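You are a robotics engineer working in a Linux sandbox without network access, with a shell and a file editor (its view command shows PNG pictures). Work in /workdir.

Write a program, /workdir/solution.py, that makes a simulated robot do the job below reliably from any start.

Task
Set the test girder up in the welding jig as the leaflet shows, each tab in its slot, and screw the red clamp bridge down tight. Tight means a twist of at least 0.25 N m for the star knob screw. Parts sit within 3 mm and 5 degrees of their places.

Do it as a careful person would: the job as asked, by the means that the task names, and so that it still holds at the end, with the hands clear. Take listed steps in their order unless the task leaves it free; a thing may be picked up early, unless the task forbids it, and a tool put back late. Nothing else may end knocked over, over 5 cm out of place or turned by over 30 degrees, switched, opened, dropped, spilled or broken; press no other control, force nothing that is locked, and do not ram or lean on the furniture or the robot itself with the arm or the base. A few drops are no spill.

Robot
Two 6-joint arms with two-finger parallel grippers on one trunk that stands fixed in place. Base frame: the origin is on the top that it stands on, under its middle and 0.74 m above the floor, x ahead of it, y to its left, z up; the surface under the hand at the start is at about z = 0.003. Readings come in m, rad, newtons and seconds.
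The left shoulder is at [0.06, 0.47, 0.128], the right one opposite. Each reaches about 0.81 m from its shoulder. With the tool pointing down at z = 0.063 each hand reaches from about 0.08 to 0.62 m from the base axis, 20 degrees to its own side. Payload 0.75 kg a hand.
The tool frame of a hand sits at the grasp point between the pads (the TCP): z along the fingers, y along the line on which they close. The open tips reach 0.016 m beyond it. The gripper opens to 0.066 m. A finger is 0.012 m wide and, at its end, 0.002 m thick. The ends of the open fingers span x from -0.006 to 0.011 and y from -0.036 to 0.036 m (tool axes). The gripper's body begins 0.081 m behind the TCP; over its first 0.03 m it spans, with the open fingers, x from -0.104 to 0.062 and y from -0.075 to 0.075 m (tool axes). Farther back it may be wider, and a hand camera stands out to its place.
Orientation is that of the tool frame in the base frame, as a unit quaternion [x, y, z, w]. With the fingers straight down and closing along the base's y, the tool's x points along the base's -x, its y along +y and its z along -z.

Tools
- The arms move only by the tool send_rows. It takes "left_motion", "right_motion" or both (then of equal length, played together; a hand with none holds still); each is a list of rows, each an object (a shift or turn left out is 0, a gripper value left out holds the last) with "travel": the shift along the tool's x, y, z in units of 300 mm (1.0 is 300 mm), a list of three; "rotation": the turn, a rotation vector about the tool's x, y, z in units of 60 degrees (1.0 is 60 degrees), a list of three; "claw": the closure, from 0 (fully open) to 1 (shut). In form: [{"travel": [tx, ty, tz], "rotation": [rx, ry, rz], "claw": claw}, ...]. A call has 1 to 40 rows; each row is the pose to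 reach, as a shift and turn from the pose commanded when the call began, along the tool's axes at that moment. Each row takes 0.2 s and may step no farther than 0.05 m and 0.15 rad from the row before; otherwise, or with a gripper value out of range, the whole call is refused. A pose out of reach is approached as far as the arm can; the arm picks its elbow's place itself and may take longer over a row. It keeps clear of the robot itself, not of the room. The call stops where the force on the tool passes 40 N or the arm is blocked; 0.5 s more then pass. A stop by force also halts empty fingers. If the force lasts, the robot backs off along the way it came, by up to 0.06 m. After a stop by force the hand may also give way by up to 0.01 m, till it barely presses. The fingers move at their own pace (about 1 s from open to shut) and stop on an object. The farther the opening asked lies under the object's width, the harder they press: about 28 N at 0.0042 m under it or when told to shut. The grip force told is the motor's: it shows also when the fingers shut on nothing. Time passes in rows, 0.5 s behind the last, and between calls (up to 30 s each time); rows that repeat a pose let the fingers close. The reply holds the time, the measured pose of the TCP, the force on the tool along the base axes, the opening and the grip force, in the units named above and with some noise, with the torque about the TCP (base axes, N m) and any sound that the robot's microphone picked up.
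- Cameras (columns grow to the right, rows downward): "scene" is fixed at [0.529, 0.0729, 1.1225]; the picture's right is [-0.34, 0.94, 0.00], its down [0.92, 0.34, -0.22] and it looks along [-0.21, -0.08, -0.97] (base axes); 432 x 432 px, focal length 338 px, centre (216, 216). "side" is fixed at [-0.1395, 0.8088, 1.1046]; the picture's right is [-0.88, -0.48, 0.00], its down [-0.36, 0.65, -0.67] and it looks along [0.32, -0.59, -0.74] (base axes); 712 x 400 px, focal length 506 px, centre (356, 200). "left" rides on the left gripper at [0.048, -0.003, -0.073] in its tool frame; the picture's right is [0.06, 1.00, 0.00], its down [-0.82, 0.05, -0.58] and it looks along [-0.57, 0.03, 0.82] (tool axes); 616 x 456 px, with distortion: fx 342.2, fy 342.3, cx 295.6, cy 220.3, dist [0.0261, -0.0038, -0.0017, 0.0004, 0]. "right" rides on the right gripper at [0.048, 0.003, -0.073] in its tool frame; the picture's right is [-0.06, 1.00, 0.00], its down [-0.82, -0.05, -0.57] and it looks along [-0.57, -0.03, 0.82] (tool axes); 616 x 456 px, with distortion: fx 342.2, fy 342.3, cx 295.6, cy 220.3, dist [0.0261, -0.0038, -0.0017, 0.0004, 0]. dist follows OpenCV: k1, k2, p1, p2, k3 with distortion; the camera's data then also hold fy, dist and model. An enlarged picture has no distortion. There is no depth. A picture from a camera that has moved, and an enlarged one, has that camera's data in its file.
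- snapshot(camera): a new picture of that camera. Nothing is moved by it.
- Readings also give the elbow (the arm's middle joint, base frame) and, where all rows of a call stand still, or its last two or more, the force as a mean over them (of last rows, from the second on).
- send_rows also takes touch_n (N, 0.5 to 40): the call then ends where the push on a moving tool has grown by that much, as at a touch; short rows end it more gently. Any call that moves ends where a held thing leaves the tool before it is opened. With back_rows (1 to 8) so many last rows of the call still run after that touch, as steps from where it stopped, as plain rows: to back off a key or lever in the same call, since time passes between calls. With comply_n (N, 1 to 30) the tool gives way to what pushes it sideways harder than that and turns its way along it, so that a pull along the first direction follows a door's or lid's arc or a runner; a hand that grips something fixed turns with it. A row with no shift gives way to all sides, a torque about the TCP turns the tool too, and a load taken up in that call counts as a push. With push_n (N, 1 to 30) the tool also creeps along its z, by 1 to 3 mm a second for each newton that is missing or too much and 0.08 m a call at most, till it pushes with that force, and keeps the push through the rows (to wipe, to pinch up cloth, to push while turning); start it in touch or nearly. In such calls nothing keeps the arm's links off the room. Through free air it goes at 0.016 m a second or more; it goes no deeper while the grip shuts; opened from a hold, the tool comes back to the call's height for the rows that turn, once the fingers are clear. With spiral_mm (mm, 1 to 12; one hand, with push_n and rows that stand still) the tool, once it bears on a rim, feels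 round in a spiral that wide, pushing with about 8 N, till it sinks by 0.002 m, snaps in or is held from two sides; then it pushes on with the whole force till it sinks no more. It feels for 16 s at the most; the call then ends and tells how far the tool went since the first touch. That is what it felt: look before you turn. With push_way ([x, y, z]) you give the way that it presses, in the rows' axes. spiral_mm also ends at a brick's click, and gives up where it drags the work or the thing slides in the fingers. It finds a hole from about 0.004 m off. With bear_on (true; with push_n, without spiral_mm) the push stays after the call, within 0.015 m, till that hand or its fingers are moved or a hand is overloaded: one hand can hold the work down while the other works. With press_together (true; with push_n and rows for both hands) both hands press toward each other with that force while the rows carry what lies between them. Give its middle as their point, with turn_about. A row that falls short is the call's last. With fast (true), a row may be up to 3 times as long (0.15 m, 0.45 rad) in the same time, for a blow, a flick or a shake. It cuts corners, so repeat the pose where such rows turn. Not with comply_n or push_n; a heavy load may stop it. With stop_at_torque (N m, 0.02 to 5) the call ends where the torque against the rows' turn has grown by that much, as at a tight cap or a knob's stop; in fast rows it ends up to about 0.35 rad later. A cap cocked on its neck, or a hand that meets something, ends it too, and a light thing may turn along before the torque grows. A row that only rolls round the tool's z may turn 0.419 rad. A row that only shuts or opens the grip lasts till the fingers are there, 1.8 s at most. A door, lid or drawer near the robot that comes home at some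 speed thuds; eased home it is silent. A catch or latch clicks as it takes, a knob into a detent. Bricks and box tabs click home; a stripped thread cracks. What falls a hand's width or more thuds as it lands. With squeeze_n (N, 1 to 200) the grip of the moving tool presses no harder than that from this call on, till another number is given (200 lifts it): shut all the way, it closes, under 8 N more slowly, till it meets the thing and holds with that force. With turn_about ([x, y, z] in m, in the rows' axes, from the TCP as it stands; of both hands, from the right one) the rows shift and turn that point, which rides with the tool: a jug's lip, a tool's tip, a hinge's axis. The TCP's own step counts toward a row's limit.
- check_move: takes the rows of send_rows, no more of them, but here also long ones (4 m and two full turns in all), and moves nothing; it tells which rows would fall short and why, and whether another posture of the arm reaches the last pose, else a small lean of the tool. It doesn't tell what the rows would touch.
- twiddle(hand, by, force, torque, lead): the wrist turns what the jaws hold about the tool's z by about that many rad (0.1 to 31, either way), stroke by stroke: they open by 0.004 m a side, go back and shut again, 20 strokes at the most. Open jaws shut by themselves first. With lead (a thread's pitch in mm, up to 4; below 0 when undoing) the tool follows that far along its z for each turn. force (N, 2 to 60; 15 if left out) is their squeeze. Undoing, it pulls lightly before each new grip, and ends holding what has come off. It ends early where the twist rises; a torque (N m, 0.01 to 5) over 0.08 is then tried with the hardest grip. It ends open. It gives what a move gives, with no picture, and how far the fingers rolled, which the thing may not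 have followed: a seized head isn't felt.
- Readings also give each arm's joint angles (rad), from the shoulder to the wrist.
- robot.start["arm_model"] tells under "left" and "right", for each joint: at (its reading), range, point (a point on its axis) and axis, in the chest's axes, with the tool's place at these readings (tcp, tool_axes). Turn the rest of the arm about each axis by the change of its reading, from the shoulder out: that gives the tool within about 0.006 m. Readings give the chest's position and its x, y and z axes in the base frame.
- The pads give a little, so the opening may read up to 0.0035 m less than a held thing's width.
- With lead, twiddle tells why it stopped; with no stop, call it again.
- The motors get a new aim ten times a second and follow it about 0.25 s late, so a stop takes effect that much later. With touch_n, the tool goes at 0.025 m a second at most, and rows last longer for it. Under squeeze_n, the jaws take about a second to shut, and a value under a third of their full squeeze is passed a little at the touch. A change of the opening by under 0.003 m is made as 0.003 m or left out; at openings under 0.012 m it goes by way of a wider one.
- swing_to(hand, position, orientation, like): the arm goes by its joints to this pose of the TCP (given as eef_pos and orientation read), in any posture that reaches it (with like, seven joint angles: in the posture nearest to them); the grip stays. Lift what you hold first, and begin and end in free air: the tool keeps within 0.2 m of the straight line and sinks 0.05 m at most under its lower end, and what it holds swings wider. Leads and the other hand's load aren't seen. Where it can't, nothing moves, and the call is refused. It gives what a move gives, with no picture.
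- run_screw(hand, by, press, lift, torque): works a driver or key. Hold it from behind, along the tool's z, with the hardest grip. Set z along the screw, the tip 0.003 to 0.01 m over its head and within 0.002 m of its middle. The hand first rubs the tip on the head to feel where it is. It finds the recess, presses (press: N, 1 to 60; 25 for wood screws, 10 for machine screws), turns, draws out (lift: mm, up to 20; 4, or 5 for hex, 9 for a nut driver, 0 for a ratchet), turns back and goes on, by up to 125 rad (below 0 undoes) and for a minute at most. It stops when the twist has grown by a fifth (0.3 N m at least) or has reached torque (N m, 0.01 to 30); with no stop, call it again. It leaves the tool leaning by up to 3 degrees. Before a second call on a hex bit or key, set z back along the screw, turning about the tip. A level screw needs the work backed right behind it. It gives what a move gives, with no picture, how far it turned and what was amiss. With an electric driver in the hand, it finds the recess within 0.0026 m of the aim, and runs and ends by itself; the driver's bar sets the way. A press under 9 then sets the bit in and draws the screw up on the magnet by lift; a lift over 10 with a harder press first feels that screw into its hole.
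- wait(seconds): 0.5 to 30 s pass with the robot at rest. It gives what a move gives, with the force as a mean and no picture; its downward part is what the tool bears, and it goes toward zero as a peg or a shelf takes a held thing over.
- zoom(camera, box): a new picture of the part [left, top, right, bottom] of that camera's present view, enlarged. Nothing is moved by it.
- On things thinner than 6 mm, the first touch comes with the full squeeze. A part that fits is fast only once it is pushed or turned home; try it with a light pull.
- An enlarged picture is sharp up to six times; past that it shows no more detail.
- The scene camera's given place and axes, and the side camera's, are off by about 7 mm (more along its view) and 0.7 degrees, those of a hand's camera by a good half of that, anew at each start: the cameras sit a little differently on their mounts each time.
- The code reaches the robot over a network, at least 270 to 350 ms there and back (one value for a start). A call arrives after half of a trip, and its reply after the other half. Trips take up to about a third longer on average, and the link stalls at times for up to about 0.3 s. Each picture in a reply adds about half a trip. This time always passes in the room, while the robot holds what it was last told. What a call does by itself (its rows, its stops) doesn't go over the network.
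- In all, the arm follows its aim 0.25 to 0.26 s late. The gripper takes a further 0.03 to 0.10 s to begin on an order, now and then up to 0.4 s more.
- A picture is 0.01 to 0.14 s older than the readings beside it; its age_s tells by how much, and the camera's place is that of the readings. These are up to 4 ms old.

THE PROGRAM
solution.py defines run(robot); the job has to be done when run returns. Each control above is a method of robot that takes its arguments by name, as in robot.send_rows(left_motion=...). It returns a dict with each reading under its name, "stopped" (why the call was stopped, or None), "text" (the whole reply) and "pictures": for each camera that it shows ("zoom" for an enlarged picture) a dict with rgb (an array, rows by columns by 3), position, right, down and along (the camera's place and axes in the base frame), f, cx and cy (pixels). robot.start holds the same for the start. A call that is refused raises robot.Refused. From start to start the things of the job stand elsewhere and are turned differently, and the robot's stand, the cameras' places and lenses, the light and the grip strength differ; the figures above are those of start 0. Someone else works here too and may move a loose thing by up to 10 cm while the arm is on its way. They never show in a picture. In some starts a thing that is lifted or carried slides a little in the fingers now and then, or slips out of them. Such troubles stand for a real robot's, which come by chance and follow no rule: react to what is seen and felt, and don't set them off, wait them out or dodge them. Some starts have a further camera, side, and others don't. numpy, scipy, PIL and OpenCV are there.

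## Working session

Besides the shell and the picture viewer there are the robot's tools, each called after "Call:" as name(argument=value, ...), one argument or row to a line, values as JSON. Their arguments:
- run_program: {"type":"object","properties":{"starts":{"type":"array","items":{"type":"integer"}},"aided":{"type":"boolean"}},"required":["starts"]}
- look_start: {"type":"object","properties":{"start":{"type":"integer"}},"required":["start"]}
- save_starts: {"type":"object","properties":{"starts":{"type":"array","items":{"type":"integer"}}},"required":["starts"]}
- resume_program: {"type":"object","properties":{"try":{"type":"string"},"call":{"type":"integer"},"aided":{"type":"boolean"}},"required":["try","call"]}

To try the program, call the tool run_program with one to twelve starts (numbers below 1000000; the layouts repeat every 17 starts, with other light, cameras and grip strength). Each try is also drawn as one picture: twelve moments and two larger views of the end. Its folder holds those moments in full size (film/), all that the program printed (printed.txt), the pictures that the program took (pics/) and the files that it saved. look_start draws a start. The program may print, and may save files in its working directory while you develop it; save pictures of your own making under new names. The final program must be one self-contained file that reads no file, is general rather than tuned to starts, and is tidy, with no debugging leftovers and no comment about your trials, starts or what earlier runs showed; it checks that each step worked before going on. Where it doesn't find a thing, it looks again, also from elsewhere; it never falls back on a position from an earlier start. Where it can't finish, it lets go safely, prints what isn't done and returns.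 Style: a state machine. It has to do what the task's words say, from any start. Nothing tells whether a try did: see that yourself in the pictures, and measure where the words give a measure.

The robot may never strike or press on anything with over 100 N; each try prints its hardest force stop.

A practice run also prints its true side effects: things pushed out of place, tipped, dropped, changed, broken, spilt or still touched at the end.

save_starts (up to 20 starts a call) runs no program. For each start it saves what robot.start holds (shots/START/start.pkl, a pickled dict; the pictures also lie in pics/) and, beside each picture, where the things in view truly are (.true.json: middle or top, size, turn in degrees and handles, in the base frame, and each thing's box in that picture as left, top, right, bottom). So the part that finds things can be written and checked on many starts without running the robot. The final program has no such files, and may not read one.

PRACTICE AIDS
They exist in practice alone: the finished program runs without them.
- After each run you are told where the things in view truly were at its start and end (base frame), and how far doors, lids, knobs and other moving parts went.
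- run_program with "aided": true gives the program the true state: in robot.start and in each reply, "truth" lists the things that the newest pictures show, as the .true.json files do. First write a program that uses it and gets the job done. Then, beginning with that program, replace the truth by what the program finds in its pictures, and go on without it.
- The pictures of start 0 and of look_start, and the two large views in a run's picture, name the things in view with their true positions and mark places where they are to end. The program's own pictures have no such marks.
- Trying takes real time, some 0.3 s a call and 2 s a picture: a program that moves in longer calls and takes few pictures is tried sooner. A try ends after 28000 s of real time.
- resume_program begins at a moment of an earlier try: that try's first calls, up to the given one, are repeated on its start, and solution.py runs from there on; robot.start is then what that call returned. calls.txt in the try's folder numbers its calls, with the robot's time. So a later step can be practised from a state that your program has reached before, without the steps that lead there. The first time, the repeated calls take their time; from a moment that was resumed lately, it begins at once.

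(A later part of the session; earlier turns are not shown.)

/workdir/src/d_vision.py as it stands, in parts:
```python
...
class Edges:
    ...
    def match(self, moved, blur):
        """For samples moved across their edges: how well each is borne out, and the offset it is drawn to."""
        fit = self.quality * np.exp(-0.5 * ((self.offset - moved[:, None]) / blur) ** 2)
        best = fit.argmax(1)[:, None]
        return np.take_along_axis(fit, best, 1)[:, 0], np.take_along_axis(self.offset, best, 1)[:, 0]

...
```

```bash
cd /workdir; head -c 29000 src/i_job.py
```

```text
from h_crew import *  # dev

# ---------------------------------------------------------------- the job

PATIENCE = 24
STROKE = 6 * 2 * math.pi / 7
# The wrist's own friction counts in its reading, so both lie above the 0.25 N m that the screws need.
TWIST_NEEDED, TWIST_AIMED = 0.42, 0.58


class Job(Crew):
    """The state machine: each state is a method that returns the next one."""

    def __init__(self, robot):
        super().__init__(robot)
        self.planner = Planner(self.world, self.arms)
        self.move = self.giver = self.lost = None
        self.gates, self.tight = [], []
        self.tries = self.progress = self.setbacks = 0
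        self.ready = False

    def run(self, state):
        while state:
            try:
                state = state()
            except (Trouble, self.robot.Refused) as trouble:
                print(f"Trouble: {trouble}")
                state = self.recover if self.patient() else self.give_up

    def patient(self):
        """Count one more attempt; returns whether the job has moved on lately."""
        done = sum(bool(part.seat) for part in self.world.parts) + len(self.tight)
        self.setbacks = 0 if done > self.progress else self.setbacks + 1
        self.progress = max(self.progress, done)
        return self.setbacks < PATIENCE

    # -- getting to know the place

    def wake(self):
        for arm in self.arms:
            arm.sync()
        return self.survey

    def survey(self):
        world = self.world
        for view in self.overviews():
            if not world.jig:
                world.find_jig(view)
            if world.jig and world.anchor(view, world.jig):
                world.find_fixtures(view)
                world.find_missing(view)
                if world.rack and world.block and world.leaflet:
                    break
        if not world.jig or not world.rack:
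            raise Trouble("the jig or the rack is not to be seen")
        return self.learn_arms

    def learn_arms(self):
        world, views = self.world, []
        for arm in self.arms:
            views += self.calibrate(arm)
            self.travel(arm, arm.rest)
        world.pole.pose = pose(np.mean([arm.foot.place - arm.footing for arm in self.arms], axis=0))
        for fixture in world.fixtures[1:]:
            fit = align(views, [fixture], world.bodies(fixture), fixture.middle, spread((2, 2, 0.05), (0, 0, 0.5)))
            if fit.support > 0.2:
                for body in [fixture] + [p for p in world.parts if p.distance(fixture, 3 * MM) < 3 * MM]:
                    body.pose = fit.moved(body.pose)
        self.ready = True
        return self.take_stock(views)

    def take_stock(self, views):
        """Make sure of every part, so that none stands unseen in the arms' way."""
        world = self.world
        self.settle_doubts()
        for view in views:
            world.find_missing(view, world.jig.place, 0.3)
        for _ in range(2):
            self.sweep(NEEDED, None)
            if self.settle_doubts():
                break
        return self.choose

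    def search(self):
        """Look again for the parts that the next step needs, and at what seems to be in their way."""
        world, seats = self.world, self.world.open_seats()
        kind, loose = seats[0].kind, [part for part in world.parts if not part.seat]
        wanted = [part for part in loose if part.kind is kind] + [Body(kind.shape, seat.pose) for seat in seats]
        for part in loose:
            if part in wanted or (part.shape.paint != PLAIN and min(part.distance(b, 0.03) for b in wanted) < 0.03):
                self.examine(part)
        if world.missing(kind):
            view = self.scene_view()
            world.anchor(view, world.jig)
            world.find_missing(view)
        self.sweep([kind], None)
        return self.choose

    def retrace(self):
        """Look for a lost part round the place where it was last."""
        lost, self.lost = self.lost, None
        self.world.parts += self.world.find(self.surround(lost.spot), lost.kind, lost.spot, 0.13, 1)
        self.sweep([lost.kind], lost.spot)
        return self.choose

    # -- one part

    def choose(self):
        seats = self.world.open_seats()
        if not self.patient():
            return self.give_up
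        if self.lost:
            return self.retrace
        for part in self.world.parts:
            self.move = part.leans and self.planner.again(part, part.seat)
            if self.move:
                return self.grasp
        if not seats:
            return self.tighten
        known = any(part.kind is seats[0].kind and not part.seat for part in self.world.parts)
        self.move = self.planner.next_move(seats) if known else None
        return self.inspect if self.move else self.search

    def inspect(self):
        """Look at the part and its neighbours from near by, and plan the move again."""
        part, seat = self.move.part, self.move.seat
        self.make_way(self.move.pick.arm, [self.move.pick.q])
        was_seated, part.seat = part.seat, None
        if not self.examine(part, self.move.pick) or (not was_seated and self.world.claim(part)):
            return self.choose
        self.move = self.planner.again(part, seat)
        return self.grasp if self.move else self.choose

    def hover(self):
        """Bring the open hand before the part, and look at it from there."""
        part, pick = self.move.part, self.move.pick
        arm = pick.arm
        self.make_way(arm, [pick.q])
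        self.travel(arm, arm.joints_for(pick.tool @ pose(-Z * pick.back)))
        arm.spread_fingers(pick.opening)
        return self.sight(arm, part.spot)

    def straddle(self):
        """Bring the open fingers to both sides of the part; returns the tool's pose that was aimed at."""
        part, pick = self.move.part, self.move.pick
        arm, tool = pick.arm, part.twin_near(pick.at) @ pick.local
        way, play = tool[:3, 2], (pick.opening - pick.grip.width) / 2
        arm.poise(shifted(tool, -way * 20 * MM), way, [PINCH], play / 4)
        short = arm.advance(tool, way, 0)
        if short > 1.5 * MM and arm.advance(tool, way, min(short, 5 * MM), 1.5) > 4 * MM:
            raise Trouble(f"the fingers do not get down to the {part.name}")
        return tool

    def grasp(self):
        part, pick = self.move.part, self.move.pick
        arm, view = pick.arm, self.hover()
        if part.seat:
            self.world.check_seated([view], part.kind)
            if not part.leans:
                return self.choose
        elif self.world.follow([view], part, part.near(part.cov + part.loose(1.2, 1.5)),
                               part.near(part.loose(5, 6), 5)) is False:
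            raise Trouble(f"the {part.name} is no longer where it was")
        tool = self.straddle()
        arm.spread_fingers(0)
        if not self.holds(arm):
            raise Trouble(f"the fingers did not close on the {part.name}")
        off = apply(inv(arm.tool()), apply(tool, PINCH)) - PINCH
        if part.seat:
            arm.take(part, inv(arm.tool()) @ part.pose)
            return self.straighten
        arm.take(part, part.kind.twin_near(pose(off * (1, 0, 1)) @ inv(pick.grip.tool), inv(tool) @ part.pose))
        if self.giver:
            giver, self.giver = self.giver, None
            self.withdraw(giver)
        else:
            self.tries = 0
            arm.reach(shifted(arm.tool(), Z * pick.rise), 5 * MM)
        return self.carry

    def straighten(self):
        """Stand a plate up that has tipped in its slot."""
        part, arm = self.move.part, self.move.pick.arm
        arm.reach(slid_to(part.seat.pose, part.pose) @ inv(arm.hold), 1.2 * MM, 2 * MM)
        part.seat = None
        return self.release

    def holds(self, arm):
        width = self.move.pick.grip.width
        return 0.7 * width - 1.5 * MM < arm.width < width + 6 * MM

    def gauge(self, arm, gate=None):
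        """Measure how a part lies in the fingers, and its guide in the jig; at a gate the other hand looks too."""
        part, world = arm.load, self.world
        if not self.holds(arm):
            raise Trouble(f"the {part.name} has left the fingers")
        views = self.views(arm, bool(gate))
        adrift = views[0].doubt_at(part.spot)
        if gate and np.trace(adrift[:3, :3]) > (1.2 * MM) ** 2:
            # The hand's own camera has no fixture in sight: it tells the hold, and the other one where the hand is.
            world.check_seated(views[1:], gate.guide)
            world.track(views[:1], part, *arm.slides())
            held = part.pose
            seen = world.track(views[1:], part, part.near(part.cov + adrift), part.near(4 * (part.cov + adrift), 5))
            arm.base = part.pose @ inv(held) @ arm.base
        else:
            world.check_seated(views, gate and gate.guide)
            edge_on = not gate and arm.width < 8 * MM
            seen = world.track(views, part, *arm.slides()[:1 if edge_on else None])
        if gate and seen is False:
            raise Trouble(f"the {part.name} is not where it should be in the fingers")
        arm.hold = inv(arm.tool()) @ part.pose

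    def views(self, arm, watched):
        """The hand's own view of the moving part and, if it is watched, the other's view of it and of its seat."""
        part = self.move.part
        views = [self.sight(arm, part.spot)]
        if watched:
            corners = np.vstack([apply(at, part.shape.hull) for at in (part.pose, self.move.seat.pose)])
            size = max(0.17, 0.04 + norm(np.ptp(corners, axis=0)))
            views.append(self.sight(self.other(arm), (corners.min(0) + corners.max(0)) / 2, size))
        return views

    def goal(self, gate=None, height=None):
        """The pose of the moving part in its seat, or at a gate, or at a height in line with a gate."""
        seat, place = self.move.seat, self.move.place
        at = seat.kind.twin_near(self.world.guided(seat, gate and gate.guide), place.tool @ place.arm.hold)
        if gate:
            at = shifted(at, seat.pose[:3, :3] @ np.r_[gate.shift[:2], gate.shift[2] if height is None else height])
        return at

    def carry(self):
        """See how the part lies in the fingers, and bring it over its seat with the other hand looking on."""
        move = self.move
        arm = move.pick.arm
        self.gauge(arm)
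        found = self.planner.held(arm, move.pick.grip, [move.seat])
        return self.bring(*found) if found and (move.place or found[0].cost < HANDOVER) else self.offer

    def offer(self):
        """Hold the part out to the other hand, which can take it by a grip that suits the seat better."""
        move, arm = self.move, self.move.pick.arm
        end = self.planner.site(move.part, move.seat)
        places = [place for each in self.arms for place in end.shortlist(each)]
        handover = cheapest_handover(move.part, arm, Grip(inv(arm.hold), move.pick.grip.width, 0), places)
        stances = handover and self.planner.meeting(arm, self.other(arm), move.pick.grip, handover)
        self.tries += 1
        if not stances or self.tries > 5:
            raise Trouble(f"the {move.part.name} can't be set as it is held")
        giving, taking = stances
        self.make_way(arm, [giving.q])
        self.travel(arm, giving.q)
        self.gauge(arm)
        if not finger_gap(Grip(inv(arm.hold), giving.grip.width, 0), Grip(taking.local, taking.grip.width, 0)):
            return self.offer
        self.giver, move.pick, move.place = giving, taking, handover.place
        return self.grasp

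    def bring(self, place, seat):
        move, arm = self.move, place.arm
        move.place, move.seat = place, seat
        self.gates, self.tries = list(seat.gates), 0
        aside = seat.pose[:3, :3] @ (seat.gates[0].shift * (1, 1, 0)) if seat.gates else np.zeros(3)
        postures = [place.q, arm.joints_for(place.tool @ pose(-Z * place.back)),
                    arm.joints_for(shifted(place.tool, aside + Z * (place.rise + 5 * MM)))]
        self.make_way(arm, postures)
        self.travel(arm, postures[-1])
        if not seat.gates:
            return self.set_down
        self.watch(arm, Body(arm.load.shape, self.goal(seat.gates[-1])), postures)
        self.gauge(arm, seat.gates[0])
        return self.line_up

    def line_up(self):
        """Bring the part to its next gate, as the cameras measure it."""
        arm, gate = self.move.pick.arm, self.gates[0]
        toes = Body(arm.load.shape, self.goal(gate)).toes
        for _ in range(3):
            arm.poise(self.goal(gate) @ inv(arm.hold), -Z, apply(arm.hold, toes), gate.play)
            self.gauge(arm, gate)
            across, along = arm.miss(self.goal(gate) @ inv(arm.hold), -Z, apply(arm.hold, toes))
            if across < 1.4 * gate.play and abs(along) < 3.5 * MM:
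                break
        if norm(gate.shift[:2]) > 2 * MM:
            self.gates.pop(0)
            return self.line_up
        return self.insert

    def insert(self):
        """Lower the part from its gate to the next one or into its seat, and feel for the way in if it stays up."""
        part, arm, gate = self.move.part, self.move.pick.arm, self.gates[0]
        last = len(self.gates) == 1
        goal = self.goal(gate, 0 if last else self.gates[1].shift[2] + 12 * MM)
        if arm.advance(goal @ inv(arm.hold), -Z, 3 * MM) > 2.5 * MM and self.tries:
            arm.press(7, spiral_mm=2.5)
        self.gauge(arm, gate)
        toes = Body(part.shape, goal).toes
        heights = (apply(part.pose, toes) - apply(goal, toes))[:, 2]
        # Fingertips that reach past the part's underside touch down first; it then falls that little way.
        fall = min(4 * MM, -room(arm.fingers(goal @ inv(arm.hold), arm.width), self.world.fixtures, 0))
        if max(heights.mean(), heights.max() - 2.2 * MM) < 2.3 * MM + fall or (not last and heights.max() < 50 * MM):
            self.gates.pop(0)
            return self.release if last else self.line_up
        self.tries += 1
        arm.reach(shifted(arm.tool(), Z * max(gate.shift[2] - heights.min(), 4 * MM)), 4 * MM, 0.004)
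        self.gauge(arm, gate)
        if self.tries == 4 or not self.planner.held(arm, self.move.pick.grip, [self.move.seat]):
            raise Trouble(f"the {part.name} does not go into its seat")
        return self.line_up

    def set_down(self):
        """Stand the part on a level top."""
        arm = self.move.pick.arm
        arm.poise(shifted(self.goal(), Z * 12 * MM) @ inv(arm.hold), -Z, [PINCH], 4 * MM)
        arm.advance(self.goal() @ inv(arm.hold), -Z, 5 * MM)
        return self.release

    def release(self):
        self.withdraw(self.move.place)
        return self.verify

    @staticmethod
    def withdraw(stance):
        arm = stance.arm
        arm.relax()
        arm.take(None, None)
        arm.spread_fingers(max(stance.opening, 14 * MM))
        arm.reach(arm.tool() @ pose(-Z * stance.back), 10 * MM)

    def verify(self):
        """See whether the part has stayed where it was put."""
        move, world = self.move, self.world
        part, arm = move.part, move.pick.arm
        views = self.views(arm, bool(move.seat.gates))
        world.check_seated(views, *UPRIGHT_PLATES * (part.kind in UPRIGHT_PLATES))
        guesses = [part.near(part.loose(2, 3), 3)]
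        if move.seat in world.open_seats():
            guesses += part.stands(slid_to(move.seat.pose, part.twin_near(move.seat.pose)))
        seen = world.track(views, part, *guesses)
        if not seen and not self.examine(part):
            self.sweep([part.kind], part.spot)
        elif move.seat in world.open_seats() and not world.claim(part):
            part.failures.append((arm, move.pick.grip))
        self.move = None
        return self.choose

    # -- the screws

    def tighten(self):
        """Bring a hand straight over a screw that is not tight yet."""
        slack = [part for part in self.world.seated(SCREW) if part not in self.tight]
        if not slack:
            return self.finish
        part = slack[0]
        site = self.planner.site(part, holds=[(arm, KNOB) for arm in self.arms])
        self.move, self.tries = cheapest_move(part, site, site), 0
        if not self.move:
            raise Trouble(f"no hand gets over the {part.name}")
        other = self.other(self.move.pick.arm)
        self.travel(other, other.rest)
        self.hover()
        self.thread_left()
        self.straddle()
        return self.turn

    def thread_left(self):
        """Measure how far the screw under the hand still has to go down."""
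        part, arm = self.move.part, self.move.pick.arm
        guesses = [part.near(part.loose((0.4, 0.4, 2), 0.4)), part.near(part.loose((1, 1, 6), 1.5), 5)]
        if not self.world.track([self.sight(arm, part.spot)], part, *guesses):
            part.seat = None
            raise Trouble(f"the {part.name} is not in its hole")
        return part.place[2] - JIG_TOP - BRIDGE_TOP

    def turn(self):
        """One stroke of the wrist: back with the fingers open, and on with the knob between them."""
        part, arm = self.move.part, self.move.pick.arm
        arm.spread_fingers(58 * MM)
        arm.roll(-STROKE / 2)
        before, left = part.place[2], self.thread_left()
        self.tries = 0 if part.place[2] < before - 0.6 * MM else self.tries + 1
        if self.tries > 4:
            part.seat = None if left > 7 * MM else part.seat
            raise Trouble(f"the {part.name} does not go down")
        arm.reach(part.twin_near(arm.tool() @ inv(KNOB.tool)) @ KNOB.tool, 2.5 * MM)
        arm.spread_fingers(0)
        if not self.holds(arm):
            raise Trouble(f"the fingers did not close on the {part.name}")
        resisted = arm.roll(STROKE / 2, 0.4 if left > 2.5 * MM else 0.12, stop_at_torque=0.15)
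        return self.pull_tight if resisted or arm.twist > 0.2 else self.turn

    def pull_tight(self):
        """Turn on by small steps until the twist is well past what is asked, or the fingers slip."""
        part, pick = self.move.part, self.move.pick
        arm, most = pick.arm, 0.0
        for _ in range(20):
            if most > TWIST_AIMED or arm.twist < most - 0.15 or arm.command[5] > arm.limits[5, 1] - 0.1:
                break
            arm.roll(arm.command[5] + 0.04)
            most = max(most, arm.twist)
        arm.relax()
        arm.spread_fingers(58 * MM)
        if most < TWIST_NEEDED:
            return self.turn
        if self.thread_left() > 1.5 * MM:
            raise Trouble(f"the {part.name} jams above the bridge")
        self.tight.append(part)
        arm.reach(arm.tool() @ pose(-Z * pick.back), 10 * MM)
        self.move = None
        return self.choose

    # -- endings and mishaps

    def recover(self):
        """Get the hand clear after a trouble, and set down what it still holds."""
        if not self.ready:
            return self.survey
        if not self.move:
            return self.choose
        part, pick = self.move.part, self.move.pick
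        arm = pick.arm
        part.failures.append((arm, pick.grip))
        reply = self.robot.wait(seconds=1)
        for each in self.arms:
            each.read(reply)
        if arm.load and self.holds(arm):
            return self.put_back
        if arm.load:
            self.world.parts.remove(part)
            self.lost = part
            arm.take(None, None)
        if self.giver:
            self.move.pick, self.move.place, self.giver = self.giver, None, None
        else:
            self.move = None
        if clearance(arm, arm.q, self.obstacles(arm), 15 * MM) < 15 * MM:
            arm.spread_fingers(max(arm.width, pick.opening))
            arm.reach(arm.tool() @ pose(-Z * pick.back), 10 * MM)
        return self.carry if self.move else self.choose

    def put_back(self):
        """Lift the held part clear and take it to a berth, from where it can be picked up anew."""
        part, pick = self.move.part, self.move.pick
        arm = pick.arm
        for _ in range(6):
            if clearance(arm, arm.q, self.obstacles(arm), 10 * MM) < 10 * MM:
                arm.reach(shifted(arm.tool(), Z * 20 * MM), 8 * MM)
        berths = [berth for berth in self.world.berths(part, part.place, 0) if berth.on is not self.world.jig]
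        found = self.planner.held(arm, pick.grip, berths)
        if found:
            return self.bring(*found)
        self.let_go(arm)
        return self.recover

    def let_go(self, arm):
        """Lower what an arm holds until it touches, and open the fingers."""
        for _ in range(4):
            height = arm.tool()[2, 3]
            if arm.press(3) or arm.tool()[2, 3] > height - 50 * MM:
                break
        arm.spread_fingers(arm.width + 12 * MM)
        arm.reach(arm.tool() @ pose(-Z * 50 * MM), 10 * MM)

    def give_up(self):
        for arm in self.arms:
            with contextlib.suppress(Trouble, self.robot.Refused):
                if arm.load:
                    self.let_go(arm)
            arm.take(None, None)
        return self.finish

    def finish(self):
        for arm in self.arms:
            with contextlib.suppress(Trouble, self.robot.Refused):
                self.travel(arm, arm.rest)
        undone = [f"{count - len(self.world.seated(kind))} x {kind.name} not set" for kind, count in NEEDED.items()
                  if len(self.world.seated(kind)) < count]
        undone += [f"{2 - len(self.tight)} x {SCREW.name} not tight"] * (len(self.tight) < 2)
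        print("Not done: " + "; ".join(undone) if undone else "The girder is set up and clamped.")


def run(robot):
    job = Job(robot)
    job.run(job.wake)
```

```bash
cd /workdir; cat dev/tracer.py; cat dev/exp5.py dev/offck.py dev/build.py dev/sum.sh dev/lg.sh
```

```text
"""Logging and checkpoints for practice runs."""
import sys,os,pickle,time,traceback,io
os.environ['OMP_NUM_THREADS']=os.environ['OPENBLAS_NUM_THREADS']='1'
sys.path[:0]=['/workdir/src','/workdir/dev']
import numpy as np, cv2
cv2.setNumThreads(1)
import a_geom,b_shape,c_models,d_vision,e_arm,f_world,g_plan,h_crew,i_job
from i_job import *
MODS=[a_geom,b_shape,c_models,d_vision,e_arm,f_world,g_plan,h_crew,i_job]
np.set_printoptions(precision=2,suppress=True,linewidth=200)
LOG=None; T0=time.time(); JOB=None; BOT=None
def log(*a):
    if LOG: print('%4d %5.0f'%(BOT.n,time.time()-T0),*a,file=LOG,flush=True)
class Bot:
    def __init__(s,r,n=0): s.r=r; s.n=n; s.start=r.start; s.Refused=r.Refused; s.last=None; s.t=0
    def __getattr__(s,name):
        f=getattr(s.r,name)
        def call(**kw):
            r=f(**kw); s.n+=1
            if 'time' in r: s.last=r
            note_truth(r)
            odd={k:v for k,v in kw.items() if not k.endswith('motion') and k not in('camera','box')}
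            txt=[l for l in r['text'].split('\n') if l and not any(l.startswith(p) for p in('time','left_','right_','chest','picture','Picture','left joints allow','right joints allow')) and 'joints allow' not in l]
            odd.pop('stop_at_torque',0)
            if name not in('snapshot','zoom','swing_to') and (odd or r.get('stopped') or txt): log('   call',name,{k:np.round(v,2).tolist() if not isinstance(v,str) else v for k,v in odd.items()},r.get('stopped'),' | '.join(txt)[:700])
            return r
        return call
def registry():
    reg={}
    for k,v in vars(i_job).items():
        if isinstance(v,Shape): reg[k]=v
        if isinstance(v,Kind):
            reg[k]=v; reg[k+'.shape']=v.shape
            for i,g in enumerate(v.grips): reg['%s.%d'%(k,i)]=g
    for k,v in FINGERS.items(): reg['finger%d'%k]=v
    return reg
REG=registry(); IDS={id(v):k for k,v in REG.items()}
class Pk(pickle.Pickler):
    def persistent_id(s,o):
        if isinstance(o,Bot): return 'bot'
        if isinstance(o,np.ndarray) and o.ndim==3 and o.size>1e5: return 'img'
        return IDS.get(id(o))
class Un(pickle.Unpickler):
    def persistent_load(s,k): return BOT if k=='bot' else None if k=='img' else REG.get(k)
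def load(f): return Un(open(f,'rb')).load()
def mm(v): return np.round(np.asarray(v)*1000,1)
def step(g): return '%s %s°'%(mm(g[:3]),np.round(np.degrees(g[3:]),1))
def patch(cls,name):
    def deco(f):
        old=getattr(cls,name); setattr(cls,name,lambda s,*a,**k:f(old,s,*a,**k))
    return deco
FITS=[]
_align=d_vision.align
def align2(*a):
    f=_align(*a); FITS.append(f); del FITS[:-30]; return f
for m in MODS[3:]: m.align=align2
def keep(tag,view,bodies,others,extra=None):
    if os.path.isdir('fit'):
        Pk(open('fit/%04d_%s.pkl'%(getattr(view,'n',BOT.n),tag),'wb')).dump(dict(view=view,bodies=bodies,others=others,extra=extra))
@patch(Arm,'look')
def _(old,s,*a,**k):
    v=old(s,*a,**k); v.n=BOT.n; v.hand=s.hand; return v
@patch(World,'anchor')
def _(old,s,view,fixture):
    p,cov=view.pose,view.cov; r=old(s,view,fixture); f=FITS[-1]
    if r or f.extent: log('   anchor',getattr(view,'hand','scene'),fixture.name,'OK' if r else 'FAIL','s%.2f a%d st%.1f'%(f.support,f.amount,f.strain),step(gap(p,view.pose)))
    B=[fixture]+[p for p in s.parts if p.seat and p.kind is not SCREW and fixture is s.jig]
    if r or f.extent: keep('anchor',view,B,s.bodies(*B),(p,cov))
    return r
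@patch(World,'track')
def _(old,s,views,part,*guesses):
    p=part.pose; del FITS[:]; r=old(s,views,part,*guesses); ns=len(part.kind.spins); F=FITS[-len(guesses)*ns:]
    F=[max(F[i*ns:i*ns+ns],key=lambda f:f.merit) for i in range(len(guesses))]
    k=int(np.argmax([f.merit-g[2] for f,g in zip(F,guesses)])); f=F[k]
    log('   track','+'.join(getattr(v,'hand','scene')[0] for v in views),part.name,r,'g%d'%k,'m'+'/'.join('%.0f'%f.merit for f in F),'s%.2f a%d st%.1f'%(f.support,f.amount,f.strain),step(gap(p,part.pose)) if r else '','at',mm(part.spot),true_error(s,part))
    for v in views: keep('track_'+part.name.split()[-1]+('_seated' if part.seat else ''),v,[part],s.bodies(part),(p,guesses))
    return r
TRUTH={}
WORDS={'stop disc':'disc','brass stud':'stud','web':'web plate'}
def true_error(w,part):
    if not TRUTH or not w.jig: return ''
    def centre(p):
        return p.middle
    pairs=[]
    for p in w.parts:
        if p.seat and p.kind is DISC:
            c=[np.array(t['centre']) for t in TRUTH.get('discs',[])]
            if c:
                t=min(c,key=lambda t:norm(t-p.middle))
                if norm(t-p.middle)<0.02: pairs.append((apply(p.seat.pose,p.shape.middle),t))
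    if len(pairs)<3: pairs=TRUTH.get('pairs',[])
    if len(pairs)<3: return ''
    a,b=np.array(pairs).transpose(1,0,2); za,zb=(a-a.mean(0))[:,:2]@(1,1j),(b-b.mean(0))[:,:2]@(1,1j)
    R=rot(Z*np.angle(np.vdot(za,zb))); est=R@(part.middle-a.mean(0))+b.mean(0)
    c=[t for t in TRUTH.get('now',[]) if WORDS.get(part.name,part.name) in t['name']]
    if not c: return ''
    t=min(c,key=lambda t:norm(np.array(t['centre'])-est))
    return 'ERR %s tilt %s/%.0f'%(mm((est-t['centre'])@w.jig.pose[:3,:3]),t['tilt'],np.degrees(min(angle(part.pose[:3,2],Z),angle(part.pose[:3,2],-Z))))
def register(job,start):
    T=start.get('truth'); pairs=[]
    if not T: return
    T=T if isinstance(T,list) else T.get('things',[])
    for it in range(2):
        off=np.median([t-m for m,t in pairs],axis=0) if pairs else 0; pairs=[]
        for p in job.world.parts:
            c=[np.array(t['centre']) for t in T if WORDS.get(p.name,p.name) in t['name']]
            if c and p.kind in (DISC,STUD,WEB,TOP_FLANGE,BOTTOM_FLANGE):
                t=min(c,key=lambda t:norm(t-p.middle-off))
                if norm(t-p.middle-off)<(0.012 if it else 0.035): pairs.append((p.middle,t))
    TRUTH['pairs']=pairs
def note_truth(r):
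    T=r.get('truth')
    if not T or not r.get('pictures'): return
    T=T if isinstance(T,list) else T.get('things',[])
    now={(t['name'],tuple(np.round(t['centre'],2))):t for t in T}
    TRUTH['now']=list(T)+[t for t in TRUTH.get('prev',[]) if not any(u['name']==t['name'] and norm(np.array(u['centre'])-t['centre'])<0.015 for u in T)]
    TRUTH['prev']=list(T)
    D=[t for t in T if 'disc' in t['name']]
    TRUTH['discs']=D+[t for t in TRUTH.get('discs',[]) if not any(norm(np.array(u['centre'])-t['centre'])<0.02 for u in D)]
@patch(World,'find')
def _(old,s,views,kind,*a,**k):
    for view in views: keep('find_'+kind.name.split()[-1],view,[],s.bodies(),(kind,a,k,s))
    t=time.process_time(); r=old(s,views,kind,*a,**k)
    log('   find',len(views),kind.name,'%.1fs'%(time.process_time()-t),*['%.2f%s t%d'%(p.merit,mm(p.spot).round(),np.degrees(angle(p.pose[:3,2],Z)))+' '+true_error(s,p) for p in r]); return r
@patch(Arm,'learn_fingers')
def _(old,s,view):
    e=s.eye; r=old(s,view); f=FITS[-1]; log('   fingers',s.hand,r,'s%.2f a%d'%(f.support,f.amount),step(gap(s.mount,s.eye))); return r
@patch(Arm,'follow')
def _(old,s,way,*a,**k):
    old(s,way,*a,**k); log('   follow',s.hand,len(way),'miss',step(gap(s.tool(way[-1]),s.tool())),'at',mm(s.tool()[:3,3]).round(),'w%.1f'%(s.width*1000),'F',np.round(BOT.last[s.hand+'_ft_force']))
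@patch(Arm,'spread_fingers')
def _(old,s,w,*a,**k):
    t=s.tool(); old(s,w,*a,**k); log('   claw',s.hand,'%.1f -> %.1f'%(w*1000,s.width*1000),'moved',step(gap(t,s.tool())))
@patch(Job,'gauge')
def _(old,s,arm,gate=None):
    h=arm.hold; r=old(s,arm,gate); p=arm.load
    if gate is not None:
        G=s.goal(gate,0); toes=Body(p.shape,G).toes; d=(apply(p.pose,toes)-apply(G,toes))@s.world.jig.pose[:3,:3]
        log('  GAUGE toes',mm(d.mean(0)),'turn',np.round(np.degrees(gap(G,p.pose)[3:])@s.world.jig.pose[:3,:3],1),'hold',step(gap(h,arm.hold)))
    else: log('  HOLD',step(gap(h,arm.hold)))
    return r
@patch(Arm,'advance')
def _(old,s,tool,way,*a):
    n=BOT.n; r=old(s,tool,way,*a); log('   advance',s.hand,BOT.n-n,'short %.1f'%(r*1000),'miss',step(gap(tool,s.tool())),'w%.1f'%(s.width*1000),'F',np.round(BOT.last[s.hand+'_ft_force'])); return r
@patch(Arm,'roll')
def _(old,s,to,*a,**k):
    t=s.tool(); r=old(s,to,*a,**k); log('   roll',s.hand,'to %.2f q %.3f twist %.2f'%(to,s.q[5],s.twist),mm(gap(t,s.tool())[:3]),'w%.1f'%(s.width*1000),'CUT' if r else ''); return r
@patch(Arm,'sync')
def _(old,s):
    t=s.tool(); n=BOT.n; old(s); log('   sync',s.hand,'OK' if BOT.n>n else 'REFUSED',step(gap(t,s.tool())))
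@patch(Arm,'learn_friction')
def _(old,s,before,moved):
    print(s.hand,s.load.name.replace(' ','_') if s.load else '-',*np.round(np.r_[s.q,s.command-s.q,s.heading,moved],4),file=open('lead.txt','a')); old(s,before,moved)
def describe(job):
    m=job.move
    if not m: return ''
    lean=lambda s:np.degrees(angle(s.tool[:3,2],-Z)) if s else -1
    return '%s %s %s -> %s %s lean %d/%d cost %.1f'%(m.pick.arm.hand,m.part.name,mm(m.part.spot).round(),m.seat.on.name if m.seat.on else 'table',mm(m.seat.local[:3,3]).round(),lean(m.pick),lean(m.place),m.cost)
STATES=[n for n in('survey learn_arms choose search retrace inspect grasp straighten carry offer line_up insert set_down release verify tighten turn pull_tight recover put_back review_all finish give_up').split() if hasattr(Job,n)]
STOP=[None]
def hook(name):
    @patch(Job,name)
    def _(old,s):
        Pk(open('ck/%04d_%s.pkl'%(BOT.n,name),'wb')).dump((s,name,BOT.n))
        log('==',name,describe(s) if name in('inspect','grasp') else '')
        if STOP[0] and STOP[0](s,name): log('STOP'); return None
        t=time.process_time(); m=s.move
        try: r=old(s)
        except Trouble as e: log('!! TROUBLE',e); raise
        if name=='learn_arms': register(s,BOT.start)
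        if name=='verify' and m: log('  VERIFY',m.part.name,'LEANS' if m.part.leans else 'seated' if m.part.seat else 'not seated',step(gap(m.seat.pose,m.part.twin_near(m.seat.pose))))
        if time.process_time()-t>8: log('   cpu %.0f s'%(time.process_time()-t))
        return r
for n in STATES: hook(n)
RESTEP=True
def restep(job):
    new=leaflet_steps(job.world.jig) if job.world.jig else []
    for a,b in zip(sum(job.world.steps,[]),sum(new,[])): a.gates,a.local=b.gates,b.local
def begin(robot,ck=None):
    global LOG,BOT,T0
    T0=time.time(); LOG=open('log.txt','w'); BOT=Bot(robot)
    for d in('ck','fit'): os.makedirs(d,exist_ok=True)
    if ck is None: job=Job(BOT); return job,job.wake
    job,name,BOT.n=load(ck); job.planner.__class__=Planner
    for p in job.world.parts: p.shape=p.kind.shape
    if RESTEP: restep(job)
    for a in job.arms: a.read(robot.start) if 'time' in robot.start else None
    for a in job.arms:
        if not hasattr(a,'friction'): a.friction=FRICTION.copy(); a.sync()
    for b,sh in((job.world.rack,RACK),(job.world.block,BLOCK)):
        if b: b.shape=sh
    return job,getattr(job,name)
def go(robot,ck=None,stop=None,state=None):
    job,first=begin(robot,ck); STOP[0]=stop
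    try: job.run(getattr(job,state) if state else first)
    except Exception: log(traceback.format_exc()); print(traceback.format_exc()[-400:])
    print('calls',BOT.n,'real %d s cpu %d s'%(time.time()-T0,time.process_time()),'seated',sum(bool(p.seat) for p in job.world.parts))
    return job
"""Drop practice: each listed kind is picked, let fall on its way, and has to be brought to a seat."""
import tracer,traceback,time,os
from tracer import *
def trial(job,kind,rng,share):
    w=job.world; P=job.planner
    loose=[p for p in w.parts if p.kind is kind and not p.seat]
    if not loose: return
    part=loose[rng.integers(len(loose))]
    real=[s for step in job.real_steps for s in step if s.kind is kind and s not in [p.seat for p in w.parts]]
    if kind in (DISC,STUD): seat=real[rng.integers(len(real))]
    elif kind is SCREW: seat=min([s for s in w.berths(part,part.place,0) if s.on],key=lambda s:s.cost)
    elif kind is BRIDGE: seat=Seat(kind,w.jig,at(),[Gate((0,0,11),0.7)])
    else:
        place=min((pl for k,pl in RACK_PLACES if k is kind),key=lambda pl:norm((w.rack.pose@pl)[:3,3]-part.place))
        seat=Seat(kind,w.rack,place,[Gate((0,0,20),0.6)])
    w.steps=[]
    site=P.site(part); picks=sorted([s for a in job.arms for s in site.shortlist(a)],key=lambda s:s.cost)
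    if not picks: log('NO PICK',kind.name); return
    job.move=Move(part,picks[0],picks[0],seat,0)
    job.make_way(picks[0].arm,[picks[0].q])
    if not job.examine(part,picks[0]): log('NOT THERE'); return
    site=P.site(part); pick=min([s for a in job.arms for s in site.shortlist(a)],key=lambda s:s.cost)
    job.move=Move(part,pick,pick,seat,0); job.grasp(); arm=pick.arm
    if share:
        to=(w.jig.place-part.place)*(1,1,0)*share+Z*0.035
        q=arm.solve(shifted(arm.tool(),to))
        if q is not None: job.travel(arm,q)
    log('DROP',kind.name,'from',mm(part.spot))
    arm.spread_fingers(arm.width+12*MM); arm.spread_fingers(0)
    # the others of its kind are not to stand in for it
    others=[p for p in loose if p is not part]
    for p in others: p.seat=Seat(kind,None,p.pose)
    leans=Part.leans; Part.leans=False
    w.steps=[[seat]]; job.setbacks=0; job.progress=99; n=tracer.BOT.n
    tracer.STOP[0]=lambda job,name: name=='choose' and (not w.open_seats() or job.setbacks>6) or job.setbacks>10
    try: job.run(job.recover)
    finally: Part.leans=leans
    ok=not w.open_seats(); tracer.STOP[0]=None
    for p in w.parts:
        if p.seat and (p.seat.on is not w.jig): p.seat=None
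    msg='RESULT %s %s calls %d'%(kind.name,'ok' if ok else 'FAILED',tracer.BOT.n-n); log(msg); print(msg)
    if any(a.load for a in job.arms): job.give_up()
    job.move=job.giver=job.lost=None
def run(robot,plans,limit):
    job,first=tracer.begin(robot); tracer.STOP[0]=lambda job,name: name=='choose'
    n=int(os.getcwd().split('start')[-1]); rng=np.random.default_rng(n)
    job.run(first); job.real_steps=job.world.steps; tracer.STOP[0]=None
    for name,share in plans[n]:
        if time.time()-tracer.T0>limit: break
        try: trial(job,globals()[name],rng,share)
        except Exception:
            log(traceback.format_exc()); print(traceback.format_exc()[-300:]); tracer.STOP[0]=None
            job.give_up(); job.move=job.giver=job.lost=None
import sys; sys.path.insert(0,'/workdir/dev')
import tracer; from tracer import *
job,name,n=load('/workdir/runs/'+sys.argv[1]); m=job.move; arm=m.pick.arm; P=job.planner; p=m.part
print(p.name,'hold vs grip',step(gap(p.kind.twin_near(inv(m.pick.local),arm.hold),arm.hold)),'width',m.pick.grip.width)
end=P.site(p,m.seat); places=[pl for a in job.arms for pl in end.shortlist(a)]
print([(pl.arm.hand[0],round(pl.cost,1),mm(pl.grip.width)) for pl in places])
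for g in (m.pick.grip,Grip(inv(arm.hold),m.pick.grip.width,0)):
    h=cheapest_handover(p,arm,g,places); print(h and (h.cost,h.grip.width,bool(h.place),np.degrees(angle(g.tool[:3,2],h.local[:3,2]))))
print(h and P.meeting(arm,job.other(arm),m.pick.grip,h))
import glob,re,sys
out=[]
for f in sorted(glob.glob('/workdir/src/[a-i]_*.py')):
    lines=[l for l in open(f).read().split('\n') if not l.rstrip().endswith('# dev')]
    out.append('\n'.join(lines).strip('\n'))
text='\n\n\n'.join(out)+'\n'
path=sys.argv[1] if len(sys.argv)>1 else '/workdir/solution.py'
open(path,'w').write(text); compile(text,path,'exec')
print(path,text.count('\n'),'lines; long:',sum(len(l)>124 for l in text.split('\n')))
#!/bin/bash
# sum.sh run : one line per move, with troubles
awk '/== grasp|TROUBLE|VERIFY.*(LEANS|not seated)|== search|== give_up|== finish|== straighten|== put_back|STOP|Traceback|Error|cpu|sound|stopped/' /workdir/runs/$1/log.txt | grep -v "torque grew" | sed -E 's/^ *([0-9]+) +[0-9]+ +/\1 /; s/  +/ /g; s/\[ /[/g; s/\.([] ])/\1/g; s/== grasp //; s/(left|right) /\1:/; s/left:/L /; s/right:/R /; s/stop disc/disc/; s/star knob //; s/cost /c/' | cut -c1-${W:-130}
#!/bin/bash
# lg.sh run from to [exclude-regex]
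awk -v a=$2 -v b=$3 '$1>=a && $1<=b' /workdir/runs/$1/log.txt | grep -v "None stops so far\|${4:-anchor}" | sed -E 's/^ *([0-9]+) +[0-9]+ +/\1 /; s/  +/ /g; s/\[ /[/g' | cut -c1-${W:-150}
```

```bash
cd /workdir; ls runs | tail -30; tail -2 runs/022_start70/calls.txt; cat runs/022_start70/printed.txt; awk '{print $3}' runs/022_start70/calls.txt | sort | uniq -c | sort -rn | head; head -5 runs/022_start70/calls.txt; du -sh runs; df -h /workdir | tail -1
```

```text
013_start19
014_start19
015_start36
015_start39
015_start41
015_start47
016_start36
017_start53
017_start56
017_start58
017_start64
018_start58
019_start58
020_start58
021_start58
022_start68
022_start69
022_start70
022_start71
023_start85
023_start86
023_start89
023_start93
024_start3
025_start3
026_start3
027_start22
027_start24
027_start30
027_start70
1036 2249.2 s send_rows
1037 2255.5 s send_rows
The girder is set up and clamped.
calls 1037 real 3992 s cpu 243 s seated 19
   1037 s
1 0.9 s swing_to
2 2.0 s swing_to
3 5.5 s send_rows
4 8.6 s send_rows
5 9.0 s snapshot
2.4G	runs
/dev/vda        252G  4.3G   77G   6% /
```

```bash
cd /workdir; for r in 023_start85 023_start86 023_start89 023_start93; do echo "== $r"; cat runs/$r/printed.txt | tail -3 | cut -c1-200; W=110 dev/sum.sh $r | head -40; done
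```

```text
== 023_start85
Trouble: the stop disc is no longer where it was
Trouble: the left arm stopped: stopped in row 4 (left hand): the held thing left the tool; the commanded pose is now the measured one
calls 282 real 823 s cpu 71 s seated 5
13 cpu 22 s
56 cpu 10 s
58 R disc [271 -488 27] -> jig [50 -75 0] lean 0/0 c0.2
95 R disc [430 -92 27] -> jig [0 -125 0] lean 0/0 c0.3
127 R disc [184 -423 27] -> jig [-50 -75 0] lean 10/10 c0.4
162 R disc [556 -381 27] -> jig [50 75 0] lean 19/20 c0.4
197 R disc [551 -315 27] -> jig [-50 75 0] lean 10/9 c0.5
236 R disc [57 -128 27] -> jig [0 125 0] lean 30/29 c1.1
246 call send_rows {} stopped in row 5 (R hand): the held thing left the tool; the commanded pose is now the m
247 !! TROUBLE the R arm stopped: stopped in row 5 (right hand): the held thing left the tool; the commanded p
248 == search 
253 R disc [56 -130 27] -> jig [0 125 0] lean 30/29 c1.1
256 !! TROUBLE the disc is no longer where it was
262 L disc [87 -53 32] -> jig [0 125 0] lean 43/29 c1.0
276 call send_rows {} stopped in row 4 (L hand): the held thing left the tool; the commanded pose is now the m
277 !! TROUBLE the L arm stopped: stopped in row 4 (left hand): the held thing left the tool; the commanded po
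278 == search 
280 == search 
282 == search 
282 STOP
== 023_start86
Trouble: the left arm stopped: out of reach
Trouble: the left arm stopped: out of reach
calls 438 real 1237 s cpu 111 s seated 7
13 cpu 21 s
57 cpu 31 s
59 L disc [422 238 27] -> jig [0 125 0] lean 0/0 c0.1
92 L disc [150 41 27] -> jig [50 75 0] lean 20/20 c0.7
124 R disc [214 -362 27] -> jig [50 -75 0] lean 9/10 c1.4
164 call send_rows {'push_n': 7, 'push_way': [-0.18, -0.0, 0.98], 'spiral_mm': 2.5} stopped in row 3 (R hand):
175 R disc [183 -288 27] -> jig [-50 -75 0] lean 0/0 c2.0
214 call send_rows {'push_n': 7, 'push_way': [-0.01, 0.0, 1.0], 'spiral_mm': 2.5} stopped in row 3 (R hand): i
225 L disc [126 -194 27] -> jig [-50 75 0] lean 49/50 c5.0
265 cpu 9 s
265 R screw [277 -27 105] -> block [0 -76 103] lean 24/0 c0.4
313 VERIFY screw not seated [-0.4 -0.5 -2.5] [0.5 0.1 -0 ]°
316 R disc [114 -284 27] -> jig [0 -125 0] lean 20/20 c0.6
350 R brass stud [465 -116 80] -> jig [50 -125 0] lean 9/10 c0.3
388 L bottom flange [241 469 22] -> jig [0 0 0] lean 0/0 c0.3
393 !! TROUBLE the L arm stopped: out of reach
396 L bottom flange [241 468 22] -> jig [0 0 0] lean 0/0 c0.3
402 !! TROUBLE the L arm stopped: out of reach
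407 L bottom flange [241 468 22] -> jig [0 0 0] lean 9/10 c0.4
413 !! TROUBLE the L arm stopped: out of reach
418 L bottom flange [241 468 22] -> jig [0 0 0] lean 9/10 c0.4
426 !! TROUBLE the L arm stopped: out of reach
431 L bottom flange [241 469 22] -> jig [0 0 0] lean 10/10 c0.4
438 !! TROUBLE the L arm stopped: out of reach
438 STOP
== 023_start89
Trouble: the bottom flange does not go into its seat
Trouble: the left arm stopped: stopped in row 3 (left hand): the force on the tool passed its limit at 40 N (the readings are from after the stop); the commanded pose is now the measured one
calls 586 real 1555 s cpu 126 s seated 7
13 cpu 20 s
55 cpu 8 s
57 R disc [524 -499 27] -> jig [50 -75 0] lean 0/0 c0.2
98 R disc [398 -333 27] -> jig [0 -125 0] lean 0/0 c0.2
133 R disc [600 -473 27] -> jig [50 75 0] lean 0/0 c0.3
173 R disc [378 -74 27] -> jig [-50 -75 0] lean 0/0 c0.3
205 R disc [303 -678 27] -> jig [0 125 0] lean 9/10 c0.4
239 cpu 17 s
242 R disc [299 -317 23] -> table [430 -31 17] lean 2/38 c6.4
256 !! TROUBLE the disc can't be set as it is held
257 == put_back 
266 VERIFY disc not seated [3.3 1.6 2 ] [0.5 -0.3 -0.2]°
266 cpu 14 s
269 R disc [412 -326 21] -> table [397 -108 17] lean 33/5 c3.3
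295 VERIFY disc not seated [6.1 -3.9 -0 ] [5 6.2 10.9]°
297 R disc [400 -116 21] -> jig [-50 75 0] lean 26/29 c0.8
342 R brass stud [427 -399 79] -> jig [50 -125 0] lean 0/0 c0.1
375 L bottom flange [195 184 22] -> jig [0 0 0] lean 29/29 c1.5
411 !! TROUBLE the bottom flange does not go into its seat
412 == put_back 
436 VERIFY bottom flange not seated [-0.6 -2.3 -0.4] [0 0.1 -0.3]°
438 L bottom flange [195 182 23] -> jig [0 0 0] lean 29/29 c1.5
448 !! TROUBLE the bottom flange can't be set as it is held
449 == put_back 
473 VERIFY bottom flange not seated [0.9 -0.9 -0.1] [0 -0 0.2]°
475 L bottom flange [196 183 23] -> jig [0 0 0] lean 30/29 c2.0
505 !! TROUBLE the bottom flange does not go into its seat
506 == put_back 
508 call send_rows {} stopped in row 3 (L hand): the force on the tool passed its limit at 40 N (the readings 
509 !! TROUBLE the L arm stopped: stopped in row 3 (left hand): the force on the tool passed its limit at 40 N
510 == put_back 
542 VERIFY bottom flange not seated [0.8 -1.3 0 ] [0.1 0 0.1]°
544 L bottom flange [196 183 23] -> jig [0 0 0] lean 30/29 c2.0
582 !! TROUBLE the bottom flange does not go into its seat
583 == put_back 
585 call send_rows {} stopped in row 3 (L hand): the force on the tool passed its limit at 40 N (the readings 
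586 !! TROUBLE the L arm stopped: stopped in row 3 (left hand): the force on the tool passed its limit at 40 N
586 STOP
== 023_start93
Trouble: the left arm stopped: out of reach
Trouble: the left arm stopped: out of reach
calls 364 real 913 s cpu 65 s seated 7
13 cpu 18 s
56 L disc [379 196 25] -> jig [0 125 0] lean 1/0 c0.2
91 R disc [291 -162 33] -> jig [0 -125 0] lean 0/0 c0.4
135 L disc [470 24 27] -> jig [50 -75 0] lean 19/20 c0.4
169 R disc [145 -134 27] -> jig [-50 -75 0] lean 20/20 c0.8
208 R disc [215 -21 20] -> jig [-50 75 0] lean 22/50 c3.5
249 L disc [76 -35 27] -> jig [50 75 0] lean 40/40 c3.6
280 R brass stud [443 -88 80] -> jig [50 -125 0] lean 9/10 c0.3
316 L bottom flange [219 498 22] -> jig [0 0 0] lean 0/0 c0.3
321 !! TROUBLE the L arm stopped: out of reach
326 L bottom flange [219 498 22] -> jig [0 0 0] lean 0/0 c0.3
332 !! TROUBLE the L arm stopped: out of reach
337 L bottom flange [219 497 22] -> jig [0 0 0] lean 9/10 c0.4
343 !! TROUBLE the L arm stopped: out of reach
348 L bottom flange [219 497 22] -> jig [0 0 0] lean 9/10 c0.4
354 !! TROUBLE the L arm stopped: out of reach
359 L bottom flange [219 498 22] -> jig [0 0 0] lean 10/10 c0.4
364 !! TROUBLE the L arm stopped: out of reach
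364 STOP
```

```bash
cd /workdir; python - <<'E'
import re,collections
L=[l for l in open('runs/022_start70/log.txt') if re.match(r' *\d+ +\d+ == ',l)]
T=collections.Counter();N=collections.Counter();C=collections.Counter()
for a,b in zip(L,L[1:]):
    s=a.split()[3]; T[s]+=int(b.split()[1])-int(a.split()[1]); N[s]+=1; C[s]+=int(b.split()[0])-int(a.split()[0])
for s in T: print(s,N[s],'real',T[s],'calls',C[s])
E
awk '{print $4}' runs/022_start70/calls.txt | sort | uniq -c | sort -rn; grep -n "== verify" runs/022_start70/log.txt | awk '{printf "%s ",$3}'
```

```text
survey 1 real 60 calls 11
learn_arms 1 real 192 calls 38
choose 23 real 75 calls 0
inspect 19 real 223 calls 50
grasp 19 real 549 calls 187
carry 19 real 514 calls 101
line_up 35 real 958 calls 190
insert 25 real 603 calls 164
release 19 real 191 calls 57
verify 19 real 79 calls 38
search 1 real 48 calls 2
tighten 3 real 45 calls 18
turn 16 real 395 calls 156
pull_tight 2 real 51 calls 22
    693 send_rows
    215 snapshot
    124 zoom
      5 swing_to
483 640 796 937 1093 1405 1565 1710 1905 2040 2189 2333 2476 2605 2756 2925 3022 3315 3491 
```

```bash
cd /workdir; cat dev/far.py; cat dev/plan_test.py; cat dev/ed.py
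```

```text
"""far.py [starts]: the survey from the scene mosaic, against the truth"""
import os,sys; os.environ['OMP_NUM_THREADS']=os.environ['OPENBLAS_NUM_THREADS']='1'
sys.path[:0]=[os.environ.get('SRC','/workdir/src')]
import h_crew; from h_crew import *
import pickle,glob,json,time
cv2.setNumThreads(1)
sys.path.append('/workdir/dev'); from util import draw
np.set_printoptions(precision=2,suppress=True,linewidth=170)
class R: start=pickle.load(open('/workdir/shots/3/start.pkl','rb'))
def tiles(n):
    L=pickle.load(open(glob.glob(f'/workdir/runs/0[01][08]_start{n}/log.pkl')[0],'rb'))
    return [e[3]['pictures']['scene' if e[0]=='snap' else 'zoom'] for e in L if e[0] in('snap','zoom')]
def truth(n):
    d={}
    for f in glob.glob(f'/workdir/shots/{n%17}/pics/*.true.json'):
        for t in json.load(open(f))['things']: d[(t['name'],tuple(t['centre']))]=t
    return list(d.values())
for n in map(int,sys.argv[1:]):
    T=tiles(n); c=Crew(R)
    for a in c.arms: a.q=a.rest
    v=c.from_afar(mosaic(T[0],T[1:],3)); w=c.world; t=time.process_time()
    w.find_jig(v); w.anchor(v,w.jig); w.find_fixtures(v); t1=time.process_time()-t; w.find_missing(v); out=[]
    for k,word in((BRIDGE,'bridge'),(STUD,'stud'),(DISC,'disc'),(SCREW,None)):
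        s=[]
        for p in w.parts:
            if p.kind is not k: continue
            tilt=np.degrees(angle(p.pose[:3,2],Z))
            if word:
                tr=min([u for u in truth(n) if word in u['name']] or [dict(centre=np.zeros(3),tilt=0)],key=lambda u:norm(p.middle-u['centre'])); e=norm((p.middle-tr['centre'])[:2])*1000
                s.append('%d'%(p.merit*100)+('!%dmm'%e if e>20 else '')+('!t%d/%d'%(tilt,tr['tilt']) if abs(tilt-tr['tilt'])>20 else ''))
            else: s.append('%d(%d,%d,%d t%d)'%(p.merit*100,*(p.spot*1000),tilt))
        out.append(' '.join(s+['-']*w.missing(k)))
    print('L%d'%(n%17),''.join('BRL'[i] if b else '-' for i,b in enumerate((w.block,w.rack,w.leaflet))),'%d+%ds'%(t1,time.process_time()-t-t1),' | '.join(out),flush=True)
    cv2.imwrite(f'/workdir/dev/im{n}.png',draw(v,w.parts[9:],scale=1))
    pickle.dump((v.pose,[b and b.pose for b in (w.jig,w.block,w.rack,w.leaflet)]),open(f'/workdir/dev/fx{n}.pkl','wb'))
    pickle.dump([(p.name,p.pose) for p in w.parts],open(f'/workdir/dev/pt{n}.pkl','wb'))
import sys,pickle,time; sys.path[:0]=['/workdir/src','/workdir/dev']
from g_plan import *
np.set_printoptions(precision=2,suppress=True,linewidth=170)
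class R: start=pickle.load(open('/workdir/shots/3/start.pkl','rb'))
KINDS={k.name:k for k in NEEDED}
def setup(n):
    arms=[Arm(R,h) for h in HANDS]; w=World([a.foot for a in arms])
    _,F=pickle.load(open(f'/workdir/dev/fx{n}.pkl','rb'))
    w.jig,w.block,w.rack,w.leaflet=[Body(s,f,nm) for s,f,nm in zip((JIG,BLOCK,RACK,LEAFLET),F,('jig','block','rack','leaflet'))]
    w.parts=[Part(KINDS[k],T,None) for k,T in pickle.load(open(f'/workdir/dev/pt{n}.pkl','rb'))]
    w.steps=leaflet_steps(w.jig)
    return arms,w
def lean(s): return np.degrees(angle(s.tool[:3,2],-Z)) if s else -1
if __name__=='__main__':
  for n in map(int,sys.argv[1:]):
    arms,w=setup(n); P=Planner(w,arms); out=[]; T0=time.time()
    for it in range(40):
        seats=w.open_seats()
        if not seats: break
        if not [p for p in w.parts if p.kind is seats[0].kind and not p.seat]:
            p=Part(seats[0].kind,seats[0].pose,None); p.seat=seats[0]; w.parts.append(p); continue
        t=time.time(); m=P.next_move(seats)
        if not m:
            p=[p for p in w.parts if p.kind is seats[0].kind and not p.seat][0]
            out.append('NOPLAN:%s@%s(%ds)'%(p.name[:6],(p.spot*1000).round(),time.time()-t)); p.pose=seats[0].pose; p.seat=seats[0]; continue
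        final=m.seat in seats
        out.append('%s%s:%s%.1f[%d,%d|%d,%d]%s'%(m.part.name.split()[-1][:4],'' if final else '>'+(m.seat.on.name if m.seat.on else 'table'),m.pick.arm.hand[0].upper(),m.cost,lean(m.pick),lean(m.place),(m.pick.opening-m.pick.grip.width)*500,(m.place.opening-m.pick.grip.width)*500 if m.place else -1,'(%ds)'%(time.time()-t) if time.time()-t>4 else ''))
        m.part.pose=m.seat.pose; m.part.seat=m.seat if final else None
    print(n,'L%d'%(n%17),round(time.time()-T0),' '.join(out),flush=True)
import os
def sub(path, old, new, count=1):
    path=os.path.join('/workdir',path if '.' in path else 'src/'+path+'.py'); s=open(path).read()
    assert old in s, (path, old)
    open(path,'w').write(s.replace(old,new,count))
def cut(path, start, end, new):
    path=os.path.join('/workdir',path if '.' in path else 'src/'+path+'.py'); s=open(path).read(); i=s.index(start); j=s.index(end,i) if end else len(s)
    open(path,'w').write(s[:i]+new+s[j:])
```

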